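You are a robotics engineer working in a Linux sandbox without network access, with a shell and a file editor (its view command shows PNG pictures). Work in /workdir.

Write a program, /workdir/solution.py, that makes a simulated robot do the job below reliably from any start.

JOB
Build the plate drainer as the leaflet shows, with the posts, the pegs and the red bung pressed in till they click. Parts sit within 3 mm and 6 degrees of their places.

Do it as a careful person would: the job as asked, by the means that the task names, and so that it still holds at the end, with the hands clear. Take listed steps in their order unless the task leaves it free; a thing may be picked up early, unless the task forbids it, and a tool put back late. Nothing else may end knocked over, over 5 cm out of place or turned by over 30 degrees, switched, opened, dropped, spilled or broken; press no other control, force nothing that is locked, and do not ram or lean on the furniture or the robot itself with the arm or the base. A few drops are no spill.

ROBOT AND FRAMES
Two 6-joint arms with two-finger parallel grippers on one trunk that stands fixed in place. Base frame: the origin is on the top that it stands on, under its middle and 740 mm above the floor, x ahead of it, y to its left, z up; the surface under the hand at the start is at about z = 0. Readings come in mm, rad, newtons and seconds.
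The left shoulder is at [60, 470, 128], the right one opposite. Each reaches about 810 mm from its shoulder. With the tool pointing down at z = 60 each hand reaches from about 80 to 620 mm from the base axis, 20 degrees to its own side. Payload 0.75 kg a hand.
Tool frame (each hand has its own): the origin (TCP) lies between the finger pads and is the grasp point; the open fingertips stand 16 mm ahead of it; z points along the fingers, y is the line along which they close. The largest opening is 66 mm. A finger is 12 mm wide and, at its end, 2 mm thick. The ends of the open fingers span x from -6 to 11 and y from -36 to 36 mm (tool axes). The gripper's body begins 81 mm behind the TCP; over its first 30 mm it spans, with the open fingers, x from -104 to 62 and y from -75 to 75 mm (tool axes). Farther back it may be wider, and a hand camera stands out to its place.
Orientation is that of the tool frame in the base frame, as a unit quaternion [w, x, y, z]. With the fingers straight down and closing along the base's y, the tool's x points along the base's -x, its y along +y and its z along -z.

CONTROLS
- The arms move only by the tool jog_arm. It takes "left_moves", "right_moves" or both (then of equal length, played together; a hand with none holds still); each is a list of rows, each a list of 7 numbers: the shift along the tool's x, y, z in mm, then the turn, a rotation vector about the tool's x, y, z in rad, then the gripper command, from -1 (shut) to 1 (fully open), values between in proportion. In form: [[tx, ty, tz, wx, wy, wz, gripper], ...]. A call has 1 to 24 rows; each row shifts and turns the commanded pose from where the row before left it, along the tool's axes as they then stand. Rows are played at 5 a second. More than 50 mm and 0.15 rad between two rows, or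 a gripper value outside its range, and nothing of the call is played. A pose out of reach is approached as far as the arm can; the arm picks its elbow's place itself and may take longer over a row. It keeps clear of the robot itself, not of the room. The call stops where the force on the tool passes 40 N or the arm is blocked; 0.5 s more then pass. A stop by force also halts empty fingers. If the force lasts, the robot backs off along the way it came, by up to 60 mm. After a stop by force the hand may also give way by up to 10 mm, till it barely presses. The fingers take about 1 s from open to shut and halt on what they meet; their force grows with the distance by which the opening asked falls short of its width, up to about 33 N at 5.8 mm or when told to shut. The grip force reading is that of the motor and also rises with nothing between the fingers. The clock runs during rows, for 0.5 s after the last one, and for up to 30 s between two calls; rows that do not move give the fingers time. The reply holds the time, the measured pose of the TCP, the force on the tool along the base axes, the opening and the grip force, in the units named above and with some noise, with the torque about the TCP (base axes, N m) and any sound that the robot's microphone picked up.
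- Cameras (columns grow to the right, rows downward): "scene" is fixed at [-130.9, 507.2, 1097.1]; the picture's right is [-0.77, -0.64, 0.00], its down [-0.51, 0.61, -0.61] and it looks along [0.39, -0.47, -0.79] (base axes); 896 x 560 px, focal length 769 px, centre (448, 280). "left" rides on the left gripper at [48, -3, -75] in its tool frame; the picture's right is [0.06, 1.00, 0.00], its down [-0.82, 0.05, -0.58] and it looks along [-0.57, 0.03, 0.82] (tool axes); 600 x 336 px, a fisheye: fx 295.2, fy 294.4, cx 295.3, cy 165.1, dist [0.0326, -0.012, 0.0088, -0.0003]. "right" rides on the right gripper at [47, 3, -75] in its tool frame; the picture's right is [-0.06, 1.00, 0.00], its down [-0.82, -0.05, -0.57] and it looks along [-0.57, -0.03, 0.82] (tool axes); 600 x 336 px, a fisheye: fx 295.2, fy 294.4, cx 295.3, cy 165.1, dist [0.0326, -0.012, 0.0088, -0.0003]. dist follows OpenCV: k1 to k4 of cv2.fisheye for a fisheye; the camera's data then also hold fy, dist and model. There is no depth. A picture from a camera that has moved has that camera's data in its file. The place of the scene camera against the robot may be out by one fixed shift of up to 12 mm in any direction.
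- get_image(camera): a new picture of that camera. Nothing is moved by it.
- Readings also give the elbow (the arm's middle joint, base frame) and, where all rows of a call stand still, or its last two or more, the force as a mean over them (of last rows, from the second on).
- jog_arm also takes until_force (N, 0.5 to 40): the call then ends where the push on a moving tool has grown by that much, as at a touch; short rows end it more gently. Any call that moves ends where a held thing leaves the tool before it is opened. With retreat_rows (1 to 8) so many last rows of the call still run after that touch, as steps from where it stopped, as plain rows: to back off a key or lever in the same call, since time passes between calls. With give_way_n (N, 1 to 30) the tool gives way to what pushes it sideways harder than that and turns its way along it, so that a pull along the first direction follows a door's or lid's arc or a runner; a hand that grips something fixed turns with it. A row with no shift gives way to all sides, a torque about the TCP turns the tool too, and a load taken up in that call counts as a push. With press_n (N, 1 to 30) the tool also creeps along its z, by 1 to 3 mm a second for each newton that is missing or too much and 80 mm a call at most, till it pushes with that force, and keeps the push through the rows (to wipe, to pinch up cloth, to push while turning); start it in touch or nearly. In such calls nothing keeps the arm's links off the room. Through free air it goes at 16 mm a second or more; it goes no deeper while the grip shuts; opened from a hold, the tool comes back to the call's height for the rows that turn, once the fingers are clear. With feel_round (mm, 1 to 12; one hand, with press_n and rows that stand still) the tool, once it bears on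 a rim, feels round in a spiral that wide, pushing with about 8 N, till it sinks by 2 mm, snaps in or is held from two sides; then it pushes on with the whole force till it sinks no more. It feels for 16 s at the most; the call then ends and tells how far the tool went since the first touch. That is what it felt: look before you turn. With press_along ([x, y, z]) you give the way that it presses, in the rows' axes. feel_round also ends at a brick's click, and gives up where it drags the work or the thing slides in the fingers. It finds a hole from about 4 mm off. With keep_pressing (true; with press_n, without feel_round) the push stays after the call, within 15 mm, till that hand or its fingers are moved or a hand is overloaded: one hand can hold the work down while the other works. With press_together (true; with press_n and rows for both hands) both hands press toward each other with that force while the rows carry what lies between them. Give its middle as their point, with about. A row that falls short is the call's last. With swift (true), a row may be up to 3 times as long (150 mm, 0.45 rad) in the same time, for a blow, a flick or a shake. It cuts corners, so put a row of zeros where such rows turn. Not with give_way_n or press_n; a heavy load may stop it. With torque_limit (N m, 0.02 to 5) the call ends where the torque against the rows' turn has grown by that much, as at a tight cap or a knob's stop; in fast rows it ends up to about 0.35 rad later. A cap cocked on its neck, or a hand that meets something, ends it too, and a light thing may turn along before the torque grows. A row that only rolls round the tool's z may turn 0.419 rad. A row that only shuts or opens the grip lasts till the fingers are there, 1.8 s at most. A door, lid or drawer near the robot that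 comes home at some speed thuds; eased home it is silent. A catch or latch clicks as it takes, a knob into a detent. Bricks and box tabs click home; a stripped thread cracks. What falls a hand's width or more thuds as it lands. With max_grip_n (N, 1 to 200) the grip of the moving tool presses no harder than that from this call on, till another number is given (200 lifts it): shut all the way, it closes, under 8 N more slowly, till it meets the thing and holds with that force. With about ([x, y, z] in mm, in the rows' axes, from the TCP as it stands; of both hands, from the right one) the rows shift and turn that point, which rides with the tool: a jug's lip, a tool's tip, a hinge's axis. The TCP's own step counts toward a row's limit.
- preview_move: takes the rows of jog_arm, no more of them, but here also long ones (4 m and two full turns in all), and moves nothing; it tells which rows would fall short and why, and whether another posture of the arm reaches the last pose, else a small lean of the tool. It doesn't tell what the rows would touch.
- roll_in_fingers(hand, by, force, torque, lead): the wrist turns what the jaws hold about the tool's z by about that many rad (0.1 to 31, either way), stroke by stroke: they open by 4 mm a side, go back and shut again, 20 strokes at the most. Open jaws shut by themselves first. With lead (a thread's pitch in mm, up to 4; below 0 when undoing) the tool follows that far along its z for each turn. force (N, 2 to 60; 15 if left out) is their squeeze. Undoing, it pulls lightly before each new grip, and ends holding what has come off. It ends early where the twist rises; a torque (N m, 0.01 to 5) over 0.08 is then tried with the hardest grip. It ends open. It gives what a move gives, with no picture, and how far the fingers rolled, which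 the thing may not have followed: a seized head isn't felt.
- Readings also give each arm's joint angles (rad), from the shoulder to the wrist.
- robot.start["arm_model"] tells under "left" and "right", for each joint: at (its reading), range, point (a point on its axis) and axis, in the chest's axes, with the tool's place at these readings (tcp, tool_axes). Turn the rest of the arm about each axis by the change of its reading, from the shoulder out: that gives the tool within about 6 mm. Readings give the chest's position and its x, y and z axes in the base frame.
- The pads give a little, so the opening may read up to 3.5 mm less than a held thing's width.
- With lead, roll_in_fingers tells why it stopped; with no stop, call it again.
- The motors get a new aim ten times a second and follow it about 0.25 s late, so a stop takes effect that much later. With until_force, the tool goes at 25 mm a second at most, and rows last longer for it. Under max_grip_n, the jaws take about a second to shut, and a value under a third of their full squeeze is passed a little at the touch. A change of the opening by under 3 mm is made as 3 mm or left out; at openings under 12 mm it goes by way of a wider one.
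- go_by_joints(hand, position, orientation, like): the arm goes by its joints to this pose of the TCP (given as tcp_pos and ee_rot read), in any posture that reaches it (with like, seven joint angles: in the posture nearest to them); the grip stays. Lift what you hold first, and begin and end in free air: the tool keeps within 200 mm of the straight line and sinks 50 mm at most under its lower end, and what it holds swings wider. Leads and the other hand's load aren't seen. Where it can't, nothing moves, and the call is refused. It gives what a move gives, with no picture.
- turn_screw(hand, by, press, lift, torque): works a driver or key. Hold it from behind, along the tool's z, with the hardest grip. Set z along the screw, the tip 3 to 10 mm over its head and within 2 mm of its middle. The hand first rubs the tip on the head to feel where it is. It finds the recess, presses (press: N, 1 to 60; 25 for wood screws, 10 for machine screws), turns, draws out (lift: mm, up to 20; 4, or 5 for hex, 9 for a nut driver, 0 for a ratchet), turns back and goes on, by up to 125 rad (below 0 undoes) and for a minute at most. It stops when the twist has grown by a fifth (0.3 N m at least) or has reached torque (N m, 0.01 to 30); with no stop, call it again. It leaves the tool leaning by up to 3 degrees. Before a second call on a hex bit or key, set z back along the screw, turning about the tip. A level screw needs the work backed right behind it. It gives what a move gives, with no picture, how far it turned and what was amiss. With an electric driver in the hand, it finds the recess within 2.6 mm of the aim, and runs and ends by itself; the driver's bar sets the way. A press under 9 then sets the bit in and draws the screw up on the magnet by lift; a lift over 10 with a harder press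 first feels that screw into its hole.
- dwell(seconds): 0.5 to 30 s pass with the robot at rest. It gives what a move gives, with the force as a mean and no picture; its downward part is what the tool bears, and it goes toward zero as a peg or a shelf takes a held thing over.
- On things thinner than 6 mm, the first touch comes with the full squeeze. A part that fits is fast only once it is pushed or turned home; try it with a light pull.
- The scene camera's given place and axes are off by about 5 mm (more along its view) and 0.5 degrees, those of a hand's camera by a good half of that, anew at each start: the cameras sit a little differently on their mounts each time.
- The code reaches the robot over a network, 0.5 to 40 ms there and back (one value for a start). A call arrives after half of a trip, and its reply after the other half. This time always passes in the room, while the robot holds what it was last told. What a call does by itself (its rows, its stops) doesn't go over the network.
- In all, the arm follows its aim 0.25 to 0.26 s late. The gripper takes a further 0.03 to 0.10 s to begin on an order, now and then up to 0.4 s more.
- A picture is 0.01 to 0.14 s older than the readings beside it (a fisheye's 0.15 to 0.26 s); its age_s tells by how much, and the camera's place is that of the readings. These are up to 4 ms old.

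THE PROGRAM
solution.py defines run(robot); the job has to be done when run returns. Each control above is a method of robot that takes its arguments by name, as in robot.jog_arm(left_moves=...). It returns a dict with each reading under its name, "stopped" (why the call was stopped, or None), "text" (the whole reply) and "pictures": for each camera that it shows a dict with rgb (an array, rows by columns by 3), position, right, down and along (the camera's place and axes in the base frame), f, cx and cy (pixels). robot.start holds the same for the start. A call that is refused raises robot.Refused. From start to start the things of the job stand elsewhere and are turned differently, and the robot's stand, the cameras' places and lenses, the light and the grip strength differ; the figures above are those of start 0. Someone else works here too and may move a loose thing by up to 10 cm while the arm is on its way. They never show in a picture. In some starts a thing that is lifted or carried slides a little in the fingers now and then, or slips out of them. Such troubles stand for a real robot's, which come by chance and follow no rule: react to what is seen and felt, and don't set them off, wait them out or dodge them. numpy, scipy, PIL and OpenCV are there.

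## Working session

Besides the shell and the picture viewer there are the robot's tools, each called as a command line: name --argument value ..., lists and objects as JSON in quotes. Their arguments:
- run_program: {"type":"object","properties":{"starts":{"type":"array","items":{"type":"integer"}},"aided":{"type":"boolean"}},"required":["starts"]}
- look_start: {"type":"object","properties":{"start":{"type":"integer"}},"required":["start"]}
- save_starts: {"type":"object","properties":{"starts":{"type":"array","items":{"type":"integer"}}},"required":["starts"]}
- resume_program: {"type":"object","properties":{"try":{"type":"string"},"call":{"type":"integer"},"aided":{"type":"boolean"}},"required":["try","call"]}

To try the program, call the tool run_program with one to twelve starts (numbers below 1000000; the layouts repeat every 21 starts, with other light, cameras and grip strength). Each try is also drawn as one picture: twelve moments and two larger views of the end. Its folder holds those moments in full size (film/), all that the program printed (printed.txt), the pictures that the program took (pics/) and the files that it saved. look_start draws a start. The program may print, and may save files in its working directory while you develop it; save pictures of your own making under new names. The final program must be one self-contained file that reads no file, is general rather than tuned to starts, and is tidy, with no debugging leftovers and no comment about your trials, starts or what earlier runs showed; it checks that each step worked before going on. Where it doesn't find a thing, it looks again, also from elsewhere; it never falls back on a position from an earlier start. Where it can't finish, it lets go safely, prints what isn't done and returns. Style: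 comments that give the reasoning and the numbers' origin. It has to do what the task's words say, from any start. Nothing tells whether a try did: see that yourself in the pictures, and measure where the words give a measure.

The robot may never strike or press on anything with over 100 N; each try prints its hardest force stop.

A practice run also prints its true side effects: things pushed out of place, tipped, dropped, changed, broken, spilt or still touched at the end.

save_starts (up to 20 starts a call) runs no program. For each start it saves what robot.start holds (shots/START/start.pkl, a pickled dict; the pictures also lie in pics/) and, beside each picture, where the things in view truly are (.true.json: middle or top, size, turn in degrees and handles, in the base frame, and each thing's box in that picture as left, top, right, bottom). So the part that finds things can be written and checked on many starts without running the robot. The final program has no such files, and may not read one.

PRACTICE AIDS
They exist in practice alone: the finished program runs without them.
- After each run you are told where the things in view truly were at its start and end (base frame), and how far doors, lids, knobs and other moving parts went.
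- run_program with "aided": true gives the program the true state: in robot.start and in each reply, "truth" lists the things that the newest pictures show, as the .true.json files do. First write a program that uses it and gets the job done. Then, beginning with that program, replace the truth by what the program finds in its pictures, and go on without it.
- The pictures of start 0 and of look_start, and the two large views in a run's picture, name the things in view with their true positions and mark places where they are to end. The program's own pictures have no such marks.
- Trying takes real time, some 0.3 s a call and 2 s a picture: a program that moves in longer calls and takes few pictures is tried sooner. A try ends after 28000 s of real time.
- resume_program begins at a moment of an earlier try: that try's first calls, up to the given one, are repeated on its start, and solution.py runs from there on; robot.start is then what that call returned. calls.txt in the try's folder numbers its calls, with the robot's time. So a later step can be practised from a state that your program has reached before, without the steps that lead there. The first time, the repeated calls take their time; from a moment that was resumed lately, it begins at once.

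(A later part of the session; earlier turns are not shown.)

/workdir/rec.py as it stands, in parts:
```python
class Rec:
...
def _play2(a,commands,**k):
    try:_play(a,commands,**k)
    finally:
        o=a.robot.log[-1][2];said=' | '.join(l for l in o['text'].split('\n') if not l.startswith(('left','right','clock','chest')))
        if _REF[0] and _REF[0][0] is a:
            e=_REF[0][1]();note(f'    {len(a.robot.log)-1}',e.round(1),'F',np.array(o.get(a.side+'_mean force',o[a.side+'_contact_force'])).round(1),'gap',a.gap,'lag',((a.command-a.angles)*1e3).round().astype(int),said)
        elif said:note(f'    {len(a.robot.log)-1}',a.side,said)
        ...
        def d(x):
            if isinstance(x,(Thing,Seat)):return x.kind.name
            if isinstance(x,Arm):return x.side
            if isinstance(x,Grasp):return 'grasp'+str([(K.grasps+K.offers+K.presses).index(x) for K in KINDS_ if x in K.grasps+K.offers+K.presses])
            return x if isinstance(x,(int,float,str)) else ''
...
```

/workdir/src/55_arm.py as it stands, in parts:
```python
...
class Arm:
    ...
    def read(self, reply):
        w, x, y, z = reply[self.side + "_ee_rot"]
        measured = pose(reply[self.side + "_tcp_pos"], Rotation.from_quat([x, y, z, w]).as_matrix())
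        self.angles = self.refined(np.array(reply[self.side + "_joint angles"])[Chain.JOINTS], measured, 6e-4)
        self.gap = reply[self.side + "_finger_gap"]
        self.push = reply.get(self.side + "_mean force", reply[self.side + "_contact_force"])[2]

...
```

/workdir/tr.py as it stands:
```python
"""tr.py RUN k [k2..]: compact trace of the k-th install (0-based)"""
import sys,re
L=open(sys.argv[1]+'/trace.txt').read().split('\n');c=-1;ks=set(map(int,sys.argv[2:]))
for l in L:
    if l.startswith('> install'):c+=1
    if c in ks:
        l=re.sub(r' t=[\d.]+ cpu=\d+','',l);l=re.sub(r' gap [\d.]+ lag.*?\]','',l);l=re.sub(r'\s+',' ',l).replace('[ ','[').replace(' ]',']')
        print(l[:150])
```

View /workdir/v/a.png

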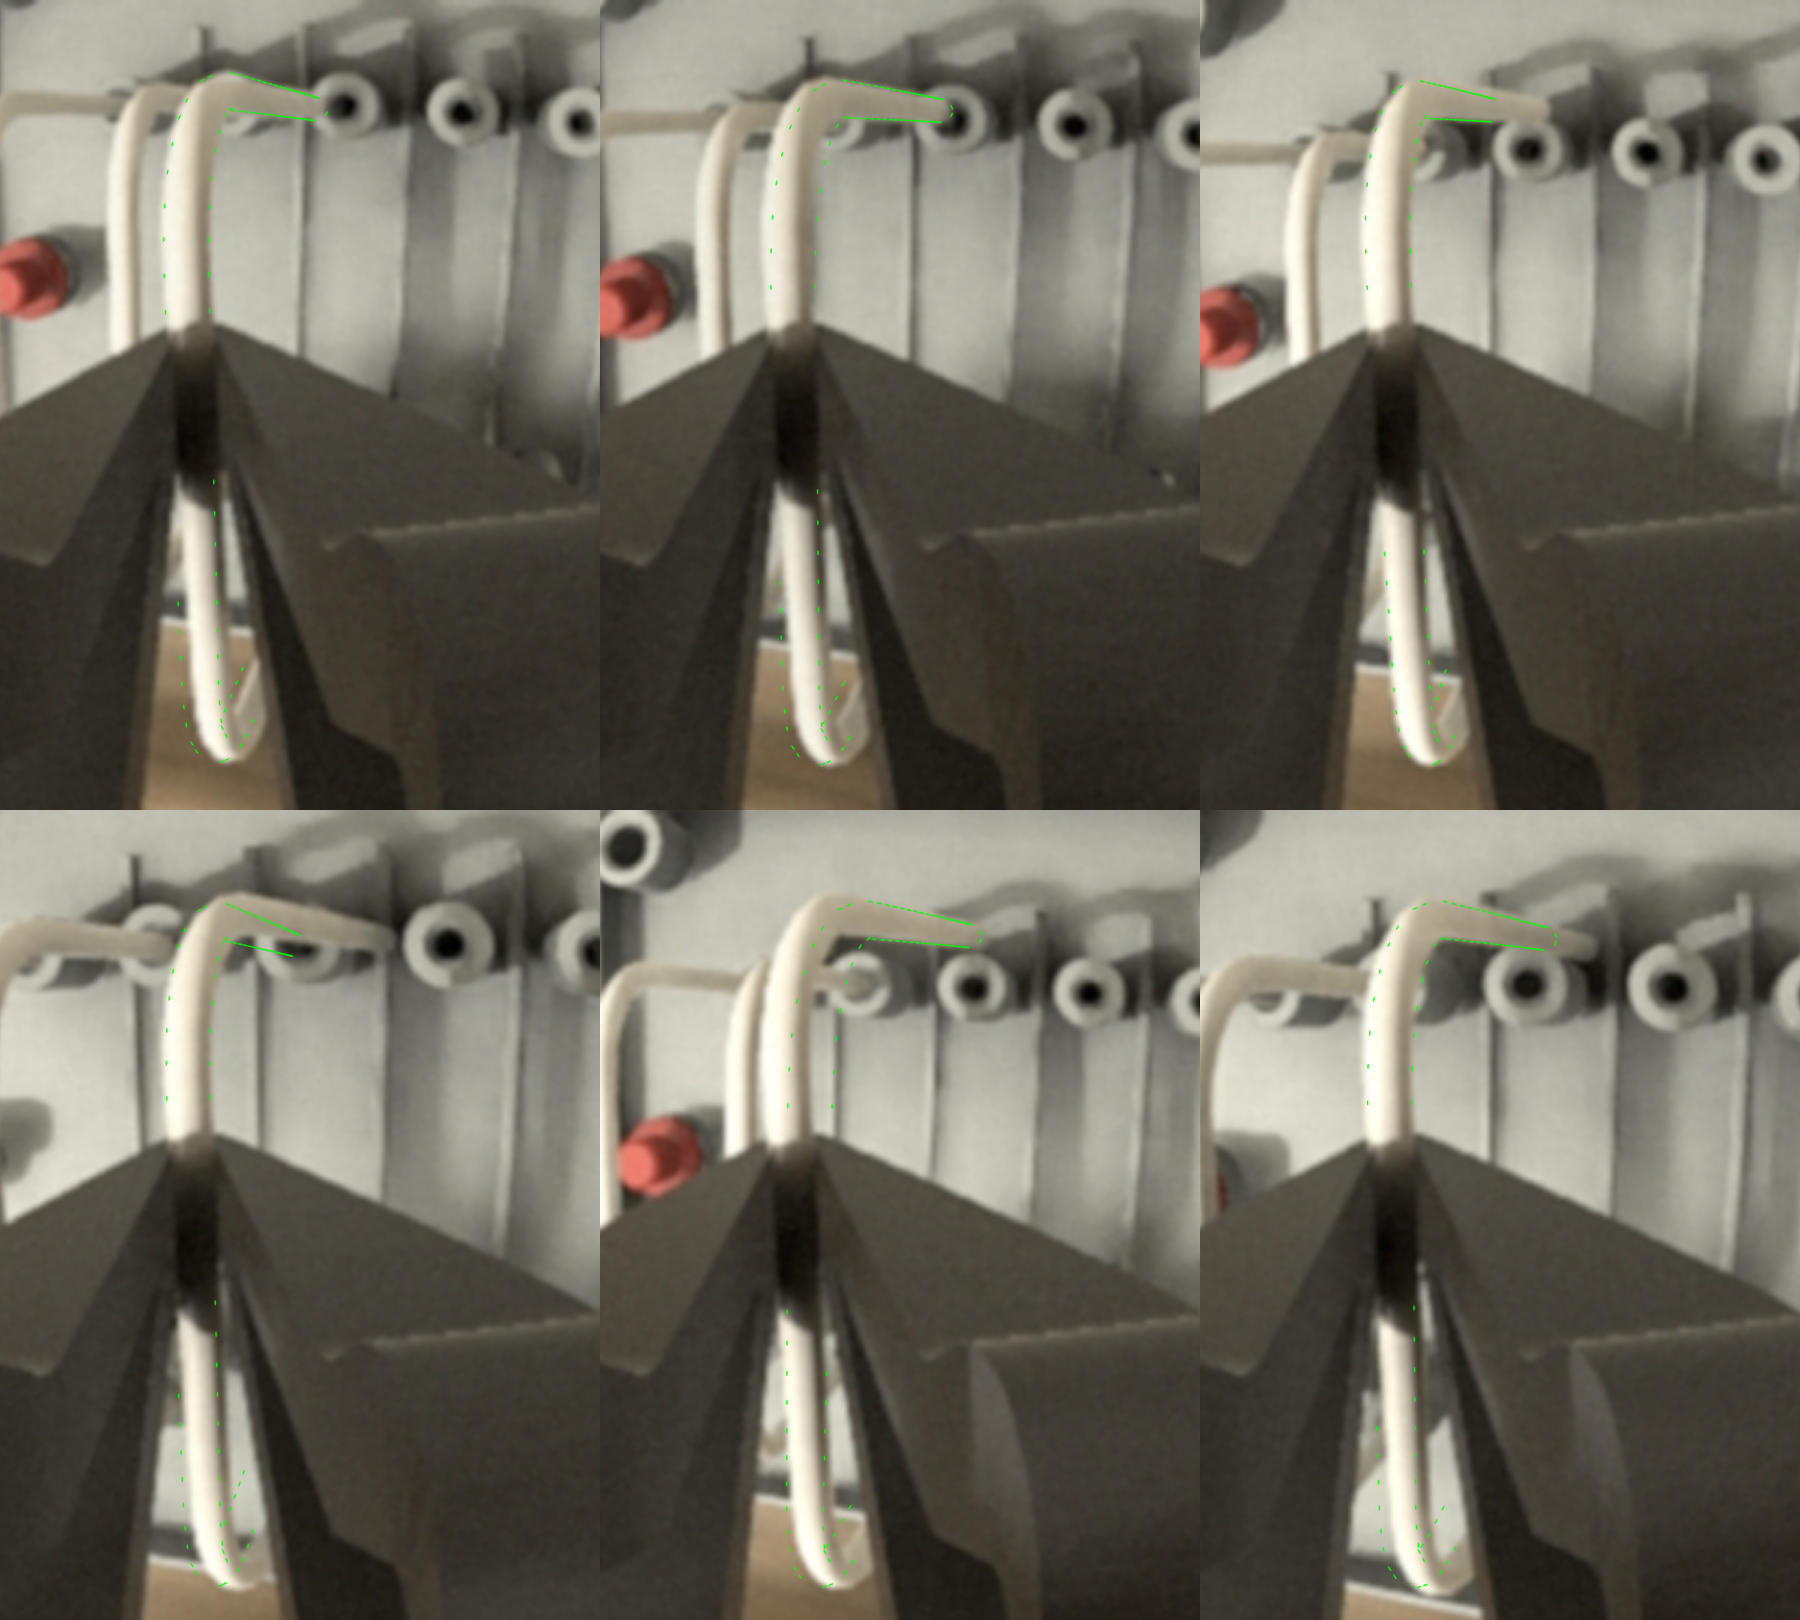

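```bash
cd /workdir; cat > hs.py <<'E'
import sys,re,glob,numpy as np
rows=[]
for f in sorted(sum((glob.glob(f'runs/{r}*/trace.txt') for r in sys.argv[1:]),[])):
    L=open(f).read().split('\n');side=None;state=None;kind=None
    for l in L:
        m=re.match(r'> pick (\w)\w+ (.*?) grasp',l)
        if m:side,kind=m[1],m[2]
        if l.startswith('> '):state=l.split()[1] if l.split()[1] in('fit','shows_in','inspect','pick','confirm','hunt','install','set_down','press_home') else state
        if l.startswith('< shows_in'):state='fit'
        m=re.match(r'\s+\[(\d+)\] (\w) (.*?) n=(\d+) s=([\d.]+)',l)
        if m and m[3]==kind and state in('fit','shows_in'):rows.append((kind,m[2]==side,int(m[4]),float(m[5])))
for k in dict.fromkeys(r[0] for r in rows):
    for own in(True,False):
        a=np.array([r[2:] for r in rows if r[0]==k and r[1]==own]);b=a[a[:,0]>=20]
        print(f'{k:11}','own  ' if own else 'watch',len(a),len(b),'n',np.percentile(a[:,0],[5,50,95]).round(),'s',np.percentile(b[:,1],[2,5,10,25,50,75,95]).round(2) if len(b) else '')
E
python3 hs.py 015 017; grep -n "on_edge\|\.search(\|\.fit(\|\.measure(\|\.see(\|chart.guess" src/*.py fake.py rec.py
```

```text
bung        own   23 22 n [23. 26. 35.] s [0.43 0.43 0.44 0.52 0.58 0.65 0.74]
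bung        watch 24 24 n [37. 42. 47.] s [0.4  0.54 0.55 0.6  0.63 0.67 0.72]
hoop        own   275 275 n [66. 82. 87.] s [0.35 0.42 0.48 0.59 0.65 0.7  0.76]
hoop        watch 361 361 n [ 60.  86. 125.] s [0.46 0.53 0.57 0.64 0.69 0.74 0.81]
peg         own   48 48 n [45. 47. 52.] s [0.4  0.44 0.46 0.49 0.56 0.65 0.68]
peg         watch 53 48 n [18. 35. 62.] s [0.52 0.58 0.6  0.65 0.71 0.74 0.77]
caddy       own   35 35 n [115. 158. 177.] s [0.68 0.7  0.72 0.76 0.8  0.82 0.84]
caddy       watch 47 47 n [ 49.  86. 115.] s [0.47 0.53 0.58 0.62 0.77 0.82 0.84]
divider     own   43 36 n [12. 29. 41.] s [0.49 0.51 0.55 0.64 0.72 0.84 0.95]
divider     watch 55 55 n [ 25.  75. 119.] s [0.58 0.61 0.64 0.72 0.79 0.83 0.86]
post        own   86 86 n [56. 58. 71.] s [0.56 0.59 0.62 0.66 0.7  0.74 0.79]
post        watch 87 87 n [46. 53. 70.] s [0.46 0.5  0.53 0.58 0.63 0.69 0.73]
long rail   own   68 68 n [ 45. 111. 112.] s [0.59 0.6  0.61 0.63 0.66 0.7  0.77]
long rail   watch 90 90 n [106. 153. 232.] s [0.53 0.58 0.63 0.66 0.69 0.73 0.76]
short rail  own   53 53 n [55. 89. 92.] s [0.51 0.52 0.56 0.61 0.64 0.68 0.72]
short rail  watch 72 72 n [115. 144. 175.] s [0.44 0.5  0.54 0.56 0.62 0.69 0.77]
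src/30_photo.py:8:    def __init__(self, place, information=np.zeros((6, 6)), count=0, support=0.0, on_edge=None):
src/30_photo.py:10:        self.count, self.support, self.on_edge = count, support, on_edge
src/30_photo.py:175:        on_edge = np.full(len(shape.samples), np.nan)
src/30_photo.py:176:        on_edge[number] = weights[best]
src/30_photo.py:177:        return Fit(place, information, len(point), weights[best].mean(), on_edge)
src/30_photo.py:208:            return self.fit(shape, guess, doubt, others)
src/30_photo.py:234:        return max((self.fit(shape, guess, doubt, others, 5.0, start) for start in starts), key=odds)
src/55_arm.py:322:        fit = photo.search(finger_outline(self.gap), inverse(self.mount), spread(2.5, 0.4), tries=1500)
src/75_bench.py:91:        return photo.search(shape, *self.chart.guess(photo, thing), self.in_front(photo, members))
src/75_bench.py:95:        fit = self.measure(photo, thing)
src/77_survey.py:73:                fit = self.measure(photo, thing)
src/77_survey.py:83:                        self.see(other, thing)
src/77_survey.py:110:            self.see(photo, room, 0.3)
src/77_survey.py:155:            merits = np.array([self.measure(photo, thing).merit for photo in photos])
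src/77_survey.py:159:            if sum(bool(self.see(photos[i], thing)) for i in order) >= 2:
src/77_survey.py:200:            if photo and self.see(photo, thing, 0.52):
src/77_survey.py:212:                if photo and self.see(photo, base):
src/80_handling.py:48:            shown = [(each, self.see(photo, each, least)) for each in dict.fromkeys([root, thing]) for photo in photos]
src/80_handling.py:172:            if self.see(photos[0], part, least):
src/80_handling.py:174:                    self.see(photo, part, 0.45)
src/90_job.py:62:                self.secure(part, seat, self.fit(part, seat, turn))
rec.py:27:    g,d=B.chart.guess(ph,t);m=B.measure;box=[]
```

```bash
cd /workdir; python3 tr.py runs/017_start83 0 | head -70 | cut -c1-130; echo ......; python3 tr.py runs/017_start83 3 | head -50| cut -c1-130
```

```text
> install bung #61
> pick left bung grasp[2] #61
> reach_for left bung grasp[2] #61
 [63] l bung n=59 s=0.57 [-0.1 0. -0.2] [0. 0. 4.7] 
< reach_for [0.83 0.82 -0.4 0. -0. 0.]
> fit bung bung #72
> watch bung #73
< watch [1.1 0.06 2.46 -2.41 0.55 2.65]
 [75] r base n=437 s=0.53 [-1.9 2.5 0.9] [0.4 0.4 -0.1] 
 [76] l base n=420 s=0.68 [-0.2 -1.5 -0.6] [-0.1 -0. 0.2] 
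 [75] r bung n=41 s=0.69 [-0.4 0.2 2.8] [0.2 -0.8 0.] 
 [76] l bung n=34 s=0.57 [0.2 0.1 -0.7] [-0.1 -0.5 0.] 
> lower bung bung 4 #77
 77 [-2.6 2.1 10.8] F [1. -2.5 3.8] 
 78 [0.2 -0.2 8.1] F [-7.9 14.9 -0.7] 
 79 [0.6 -0.3 7.] F [2.2 -3.3 3.5] 
 80 [-0.8 -2.5 4.1] F [-3.8 6.9 0.9] 
 81 [-0.8 -1.7 3.7] F [-1.7 2.7 2.6] 
 82 [-0.3 -1.9 3.1] F [0.1 0. 2.4] 
 83 [-0. -0.9 2.] F [1.6 -4. 3.6] 
 84 [0.4 -0.3 -0.5] F [-0.5 -2.4 6.4] 
> press left 12 2.5 #85
 85 [-0.2 0. -0.8 -0.1 -0. -0.2] F [3.6 -8. 9.4] 
 86 [-1.1 0.9 -1.6 0.3 0.2 -0.2] F [1.4 -3.8 9.2] 
 87 [-1.6 1.1 -3.2 0.3 0.3 0.3] F [5.7 -12.4 14.6] 
 88 [-1.3 1.4 -3. 0.4 0.2 -0.] F [1.7 -5.8 7.5] 
 89 [1.2 -1. -1.7 -0.4 -0.4 -0.4] F [2.5 -6.8 4.8] 
 90 [2.2 -0.1 -2.2] F [6.9 -12.7 3.7] 
< lower [2.19 -0.15 4.82]
> press left 33 13 #91
 91 [-0.2 0.2 -0.3 -0.2 0.3 0.2] F [6.1 -11.7 6.7] 
 92 [-3.2 2.8 -2.3 0.9 0.7 0.1] F [1.3 -3.1 10.6] 
 93 [-3.8 3.1 -2.9 1. 0.9 0.1] F [-3.6 4.9 16.8] 
 94 [-4.2 2.9 -3.5 1.1 0.9 -0.] F [-0.9 -0.7 25.] 
 95 [-4.7 3.1 -5.7 1.4 0.7 0.3] F [-5.8 8.6 28.4] 
 96 [-3.8 3.6 -5.2 1.5 0.6 0.1] F [-8. 10.8 35.7] stops so far: 1, the hardest at 40 N | stopped in row 3 (left hand): the force o
! press the left arm stopped in row 3 (left hand): the force on the tool passed its limit at 40 N (the readings are from after the
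 97 left stops so far: 1, the hardest at 40 N
 98 left stops so far: 1, the hardest at 40 N
 99 left stops so far: 1, the hardest at 40 N
 [100] r base n=496 s=0.49 [1.9 0.7 -0.1] [0. 0.1 -0.2] 
 [101] l base n=373 s=0.69 [-0.5 -0.3 0.7] [-0.1 -0.1 0.1] 
 [100] r bung n=41 s=0.29 [2.4 0.1 3.1] [0.1 -1.5 -0.] REJECTED
 [100] r bung n=38 s=0.67 [7.9 0.1 4.3] [0.1 -20. -0.] 
 [101] l bung n=19 s=0.64 [0. 0. -0.6] [-0. -1.4 0.] -
> lower bung bung 4 #102
 102 [-9.7 -3.9 19.9] F [-9.7 18.1 -1.5] stops so far: 1, the hardest at 40 N
 103 [-3.4 -0.8 6.4] F [-9.2 15.7 -1.3] stops so far: 1, the hardest at 40 N
 104 [-0.2 0.8 3.9] F [-5.6 9.6 0.3] stops so far: 1, the hardest at 40 N
 105 [-0.2 0.6 1.4] F [4.5 -8.2 6.6] stops so far: 1, the hardest at 40 N
 106 [-1.9 0.2 -1.6] F [-3.2 4.4 1.] stops so far: 1, the hardest at 40 N
 107 [0.8 -0.6 -4.2] F [-0.2 -0.3 1.] stops so far: 1, the hardest at 40 N
 108 [2.7 -0.9 1.8] F [0.4 -1.7 1.7] stops so far: 1, the hardest at 40 N
< lower [2.72 -0.9 8.84]
! fit a way is out of the left arm's reach
> recover #109
 109 left stops so far: 1, the hardest at 40 N
 111 right stops so far: 1, the hardest at 40 N
> set_down bung #112
 112 left stops so far: 1, the hardest at 40 N
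 [113] l bung n=19 s=0.51 [0.1 -0. -0.7] [0. -1.7 -0.] -
 [113] l bung n=23 s=0.61 [0.1 0.1 -3.6] [-0. 5. 0.] 
 114 left stops so far: 1, the hardest at 40 N
 115 left stops so far: 1, the hardest at 40 N
 116 left stops so far: 1, the hardest at 40 N
 117 left stops so far: 1, the hardest at 40 N
 118 left stops so far: 1, the hardest at 40 N
 119 left stops so far: 1, the hardest at 40 N
 120 left stops so far: 1, the hardest at 40 N
 121 left stops so far: 1, the hardest at 40 N
......
> install hoop #230
> pick right hoop grasp[2] #230
 230 left stops so far: 1, the hardest at 40 N
> reach_for right hoop grasp[2] #231
 231 right stops so far: 1, the hardest at 40 N
 232 right stops so far: 1, the hardest at 40 N
 [233] r stand n=475 s=0.63 [0.4 0.8 -0.2] [-0. -0. -0.] 
 [233] r hoop n=99 s=0.58 [-0.2 0.1 -0.1] [-0.1 -0. 0.] 
 234 right stops so far: 1, the hardest at 40 N
 235 right stops so far: 1, the hardest at 40 N
 236 right stops so far: 1, the hardest at 40 N
 237 right stops so far: 1, the hardest at 40 N
 238 right stops so far: 1, the hardest at 40 N
 239 right stops so far: 1, the hardest at 40 N
< reach_for [-0.53 0.36 0.17 0. 0. -0.]
 240 right stops so far: 1, the hardest at 40 N
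 241 right stops so far: 1, the hardest at 40 N
> fit hoop hoop #242
 242 right stops so far: 1, the hardest at 40 N
> watch hoop #243
 243 left stops so far: 1, the hardest at 40 N
< watch [1.3 0.57 0.66 -0.24 1.5 0.6]
 244 right stops so far: 1, the hardest at 40 N
 [245] l base n=810 s=0.60 [-0.5 -0.7 -0.2] [-0. 0. 0.] 
 [246] r base n=384 s=0.74 [0.2 0.1 -0.2] [0. 0. -0.] 
 [245] l hoop n=125 s=0.81 [0.9 -0.7 -1.8] [-0.2 -0.9 -0.9] 
 [246] r hoop n=87 s=0.63 [-0.1 -1. -0.3] [-0.6 0.3 -0.5] 
 247 right stops so far: 1, the hardest at 40 N
 248 right stops so far: 1, the hardest at 40 N
 [249] l base n=773 s=0.60 [0.1 -0.1 -0.2] [-0. 0. -0.] 
 [250] r base n=399 s=0.76 [0.1 0.4 -0.1] [0. 0. -0.] 
 [249] l hoop n=107 s=0.81 [0.3 0.4 -0.4] [-0.1 -0.3 0.1] 
 [250] r hoop n=86 s=0.64 [-0.2 -0.6 0.4] [-0. 0.2 -0.2] 
> lower hoop hoop -1.5 #251
 251 [0.2 1.8 9.2 0. 1.8 9.3] F [0.7 0.7 3.8] stops so far: 1, the hardest at 40 N
 252 [0.6 1.2 6.2 0.2 1.2 6.3] F [1.1 0.2 2.3] stops so far: 1, the hardest at 40 N
 253 [0.1 0.3 3.3 -0.3 0.3 3.4] F [1.2 1.7 3.2] stops so far: 1, the hardest at 40 N
 254 [0.4 -0.5 -0.3 0.2 -0.5 0.3] F [-2.2 -2.2 1.2] stops so far: 1, the hardest at 40 N
 255 [-0.8 -0.6 -0.8 -0.2 -0.6 -0.9] F [-1.7 -1.5 1.5] stops so far: 1, the hardest at 40 N
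 256 [-2.4 0.7 -0.9 -2.4 0.7 -1.3] F [1.3 0.5 4.3] stops so far: 1, the hardest at 40 N
 257 [-0.8 0.1 -8.3 -0.5 0.1 -8.6] F [0.3 0.2 4.1] stops so far: 1, the hardest at 40 N
 258 [-0.7 0.2 -15.5 -0.8 0.2 -14.9] F [0.4 0.8 4.3] stops so far: 1, the hardest at 40 N
 259 [0. 0.4 -20.3 -0. 0.4 -20.2] F [1.8 0.7 3.5] stops so far: 1, the hardest at 40 N
 260 [-0.1 0.5 -25.3 -0.3 0.5 -25.1] F [1.1 0.9 4.8] stops so far: 1, the hardest at 40 N
< lower [-0.21 0.46 -1.22]
> press right 12 -1.9231843212058066 #261
> shows_in hoop hoop 4 #261
 [261] l base n=711 s=0.58 [0.1 -0.2 -0.] [-0. -0. 0.1] 
 [262] r base n=352 s=0.74 [-0.1 0.5 -0.3] [-0. 0.1 -0.1] 
 [261] l hoop n=89 s=0.83 [-0.3 -0.7 -0.1] [-0.4 0.2 0.2] 
```

```bash
cd /workdir; sed -i "s/if not l.startswith(('left','right','clock','chest'))/if not l.startswith(('left','right','clock','chest','stops so'))/" rec.py; python3 tr.py runs/017_start83 3 | grep -v "^ [0-9]* \(left\|right\) stops" | sed 's/stops so.*//' | sed -n 33,60p | cut -c1-130; python3 ov.py w=600 runs/017_start83 261 262 265 266
```

```text
 [262] r base n=352 s=0.74 [-0.1 0.5 -0.3] [-0. 0.1 -0.1] 
 [261] l hoop n=89 s=0.83 [-0.3 -0.7 -0.1] [-0.4 0.2 0.2] 
 [262] r hoop n=73 s=0.67 [0.4 0.2 0.2] [0.2 -0.2 -0.1] 
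< shows_in True
< fit False
> inspect hoop hoop #265
 [265] l base n=793 s=0.57 [0.2 -0.2 -0.1] [-0. 0. 0.1] 
 [266] r base n=433 s=0.73 [0.1 0. -0.2] [-0. 0. -0.1] 
 [265] l hoop n=102 s=0.59 [-0.6 1.1 4.6] [-1.5 0. 0.5] 
 [266] r hoop n=109 s=0.57 [-0.7 -1.2 -0.4] [0.2 0.5 -0.] 
< inspect (np.float64(0.801819693092603), np.float64(5.061050971096132), np.float64(0.019257115835625886))
> recover #267
> pick right hoop grasp[0] #267
> reach_for right hoop grasp[0] #268
 [270] r base n=579 s=0.73 [0.5 0.7 0.3] [0. -0. -0.] 
 [270] r hoop n=114 s=0.51 [-0.7 -0.1 0.6] [0.2 -0.3 -0.3] 
< reach_for [-0.65 0.08 0.34 0. -0. -0.]
> fit hoop hoop #277
> watch hoop #278
< watch [1.11 0.42 0.91 -0.02 1.33 0.1]
 [280] l base n=656 s=0.62 [-0.4 -0.8 0.] [-0. -0. -0.] 
 [281] r base n=519 s=0.72 [0.7 0.1 -0.] [0. 0. -0.] 
 [280] l hoop n=86 s=0.64 [-0.1 -0.5 -1.5] [0.2 0. -1.2] 
 [281] r hoop n=70 s=0.61 [0.1 -0.3 -0.3] [0.1 -0.1 -0.4] 
> lower hoop hoop -1.5 #282
 282 [0.6 1. 18.5 -1.1 1. 17.9] F [-2.3 -1.8 1.4] 
 283 [0.6 0.3 10.8 0.4 0.3 11.4] F [-4.6 -3.2 -1.4] 
 284 [-0.5 1.6 10.9 -0.2 1.6 10.9] F [-0.6 -1.1 3.3] 
```

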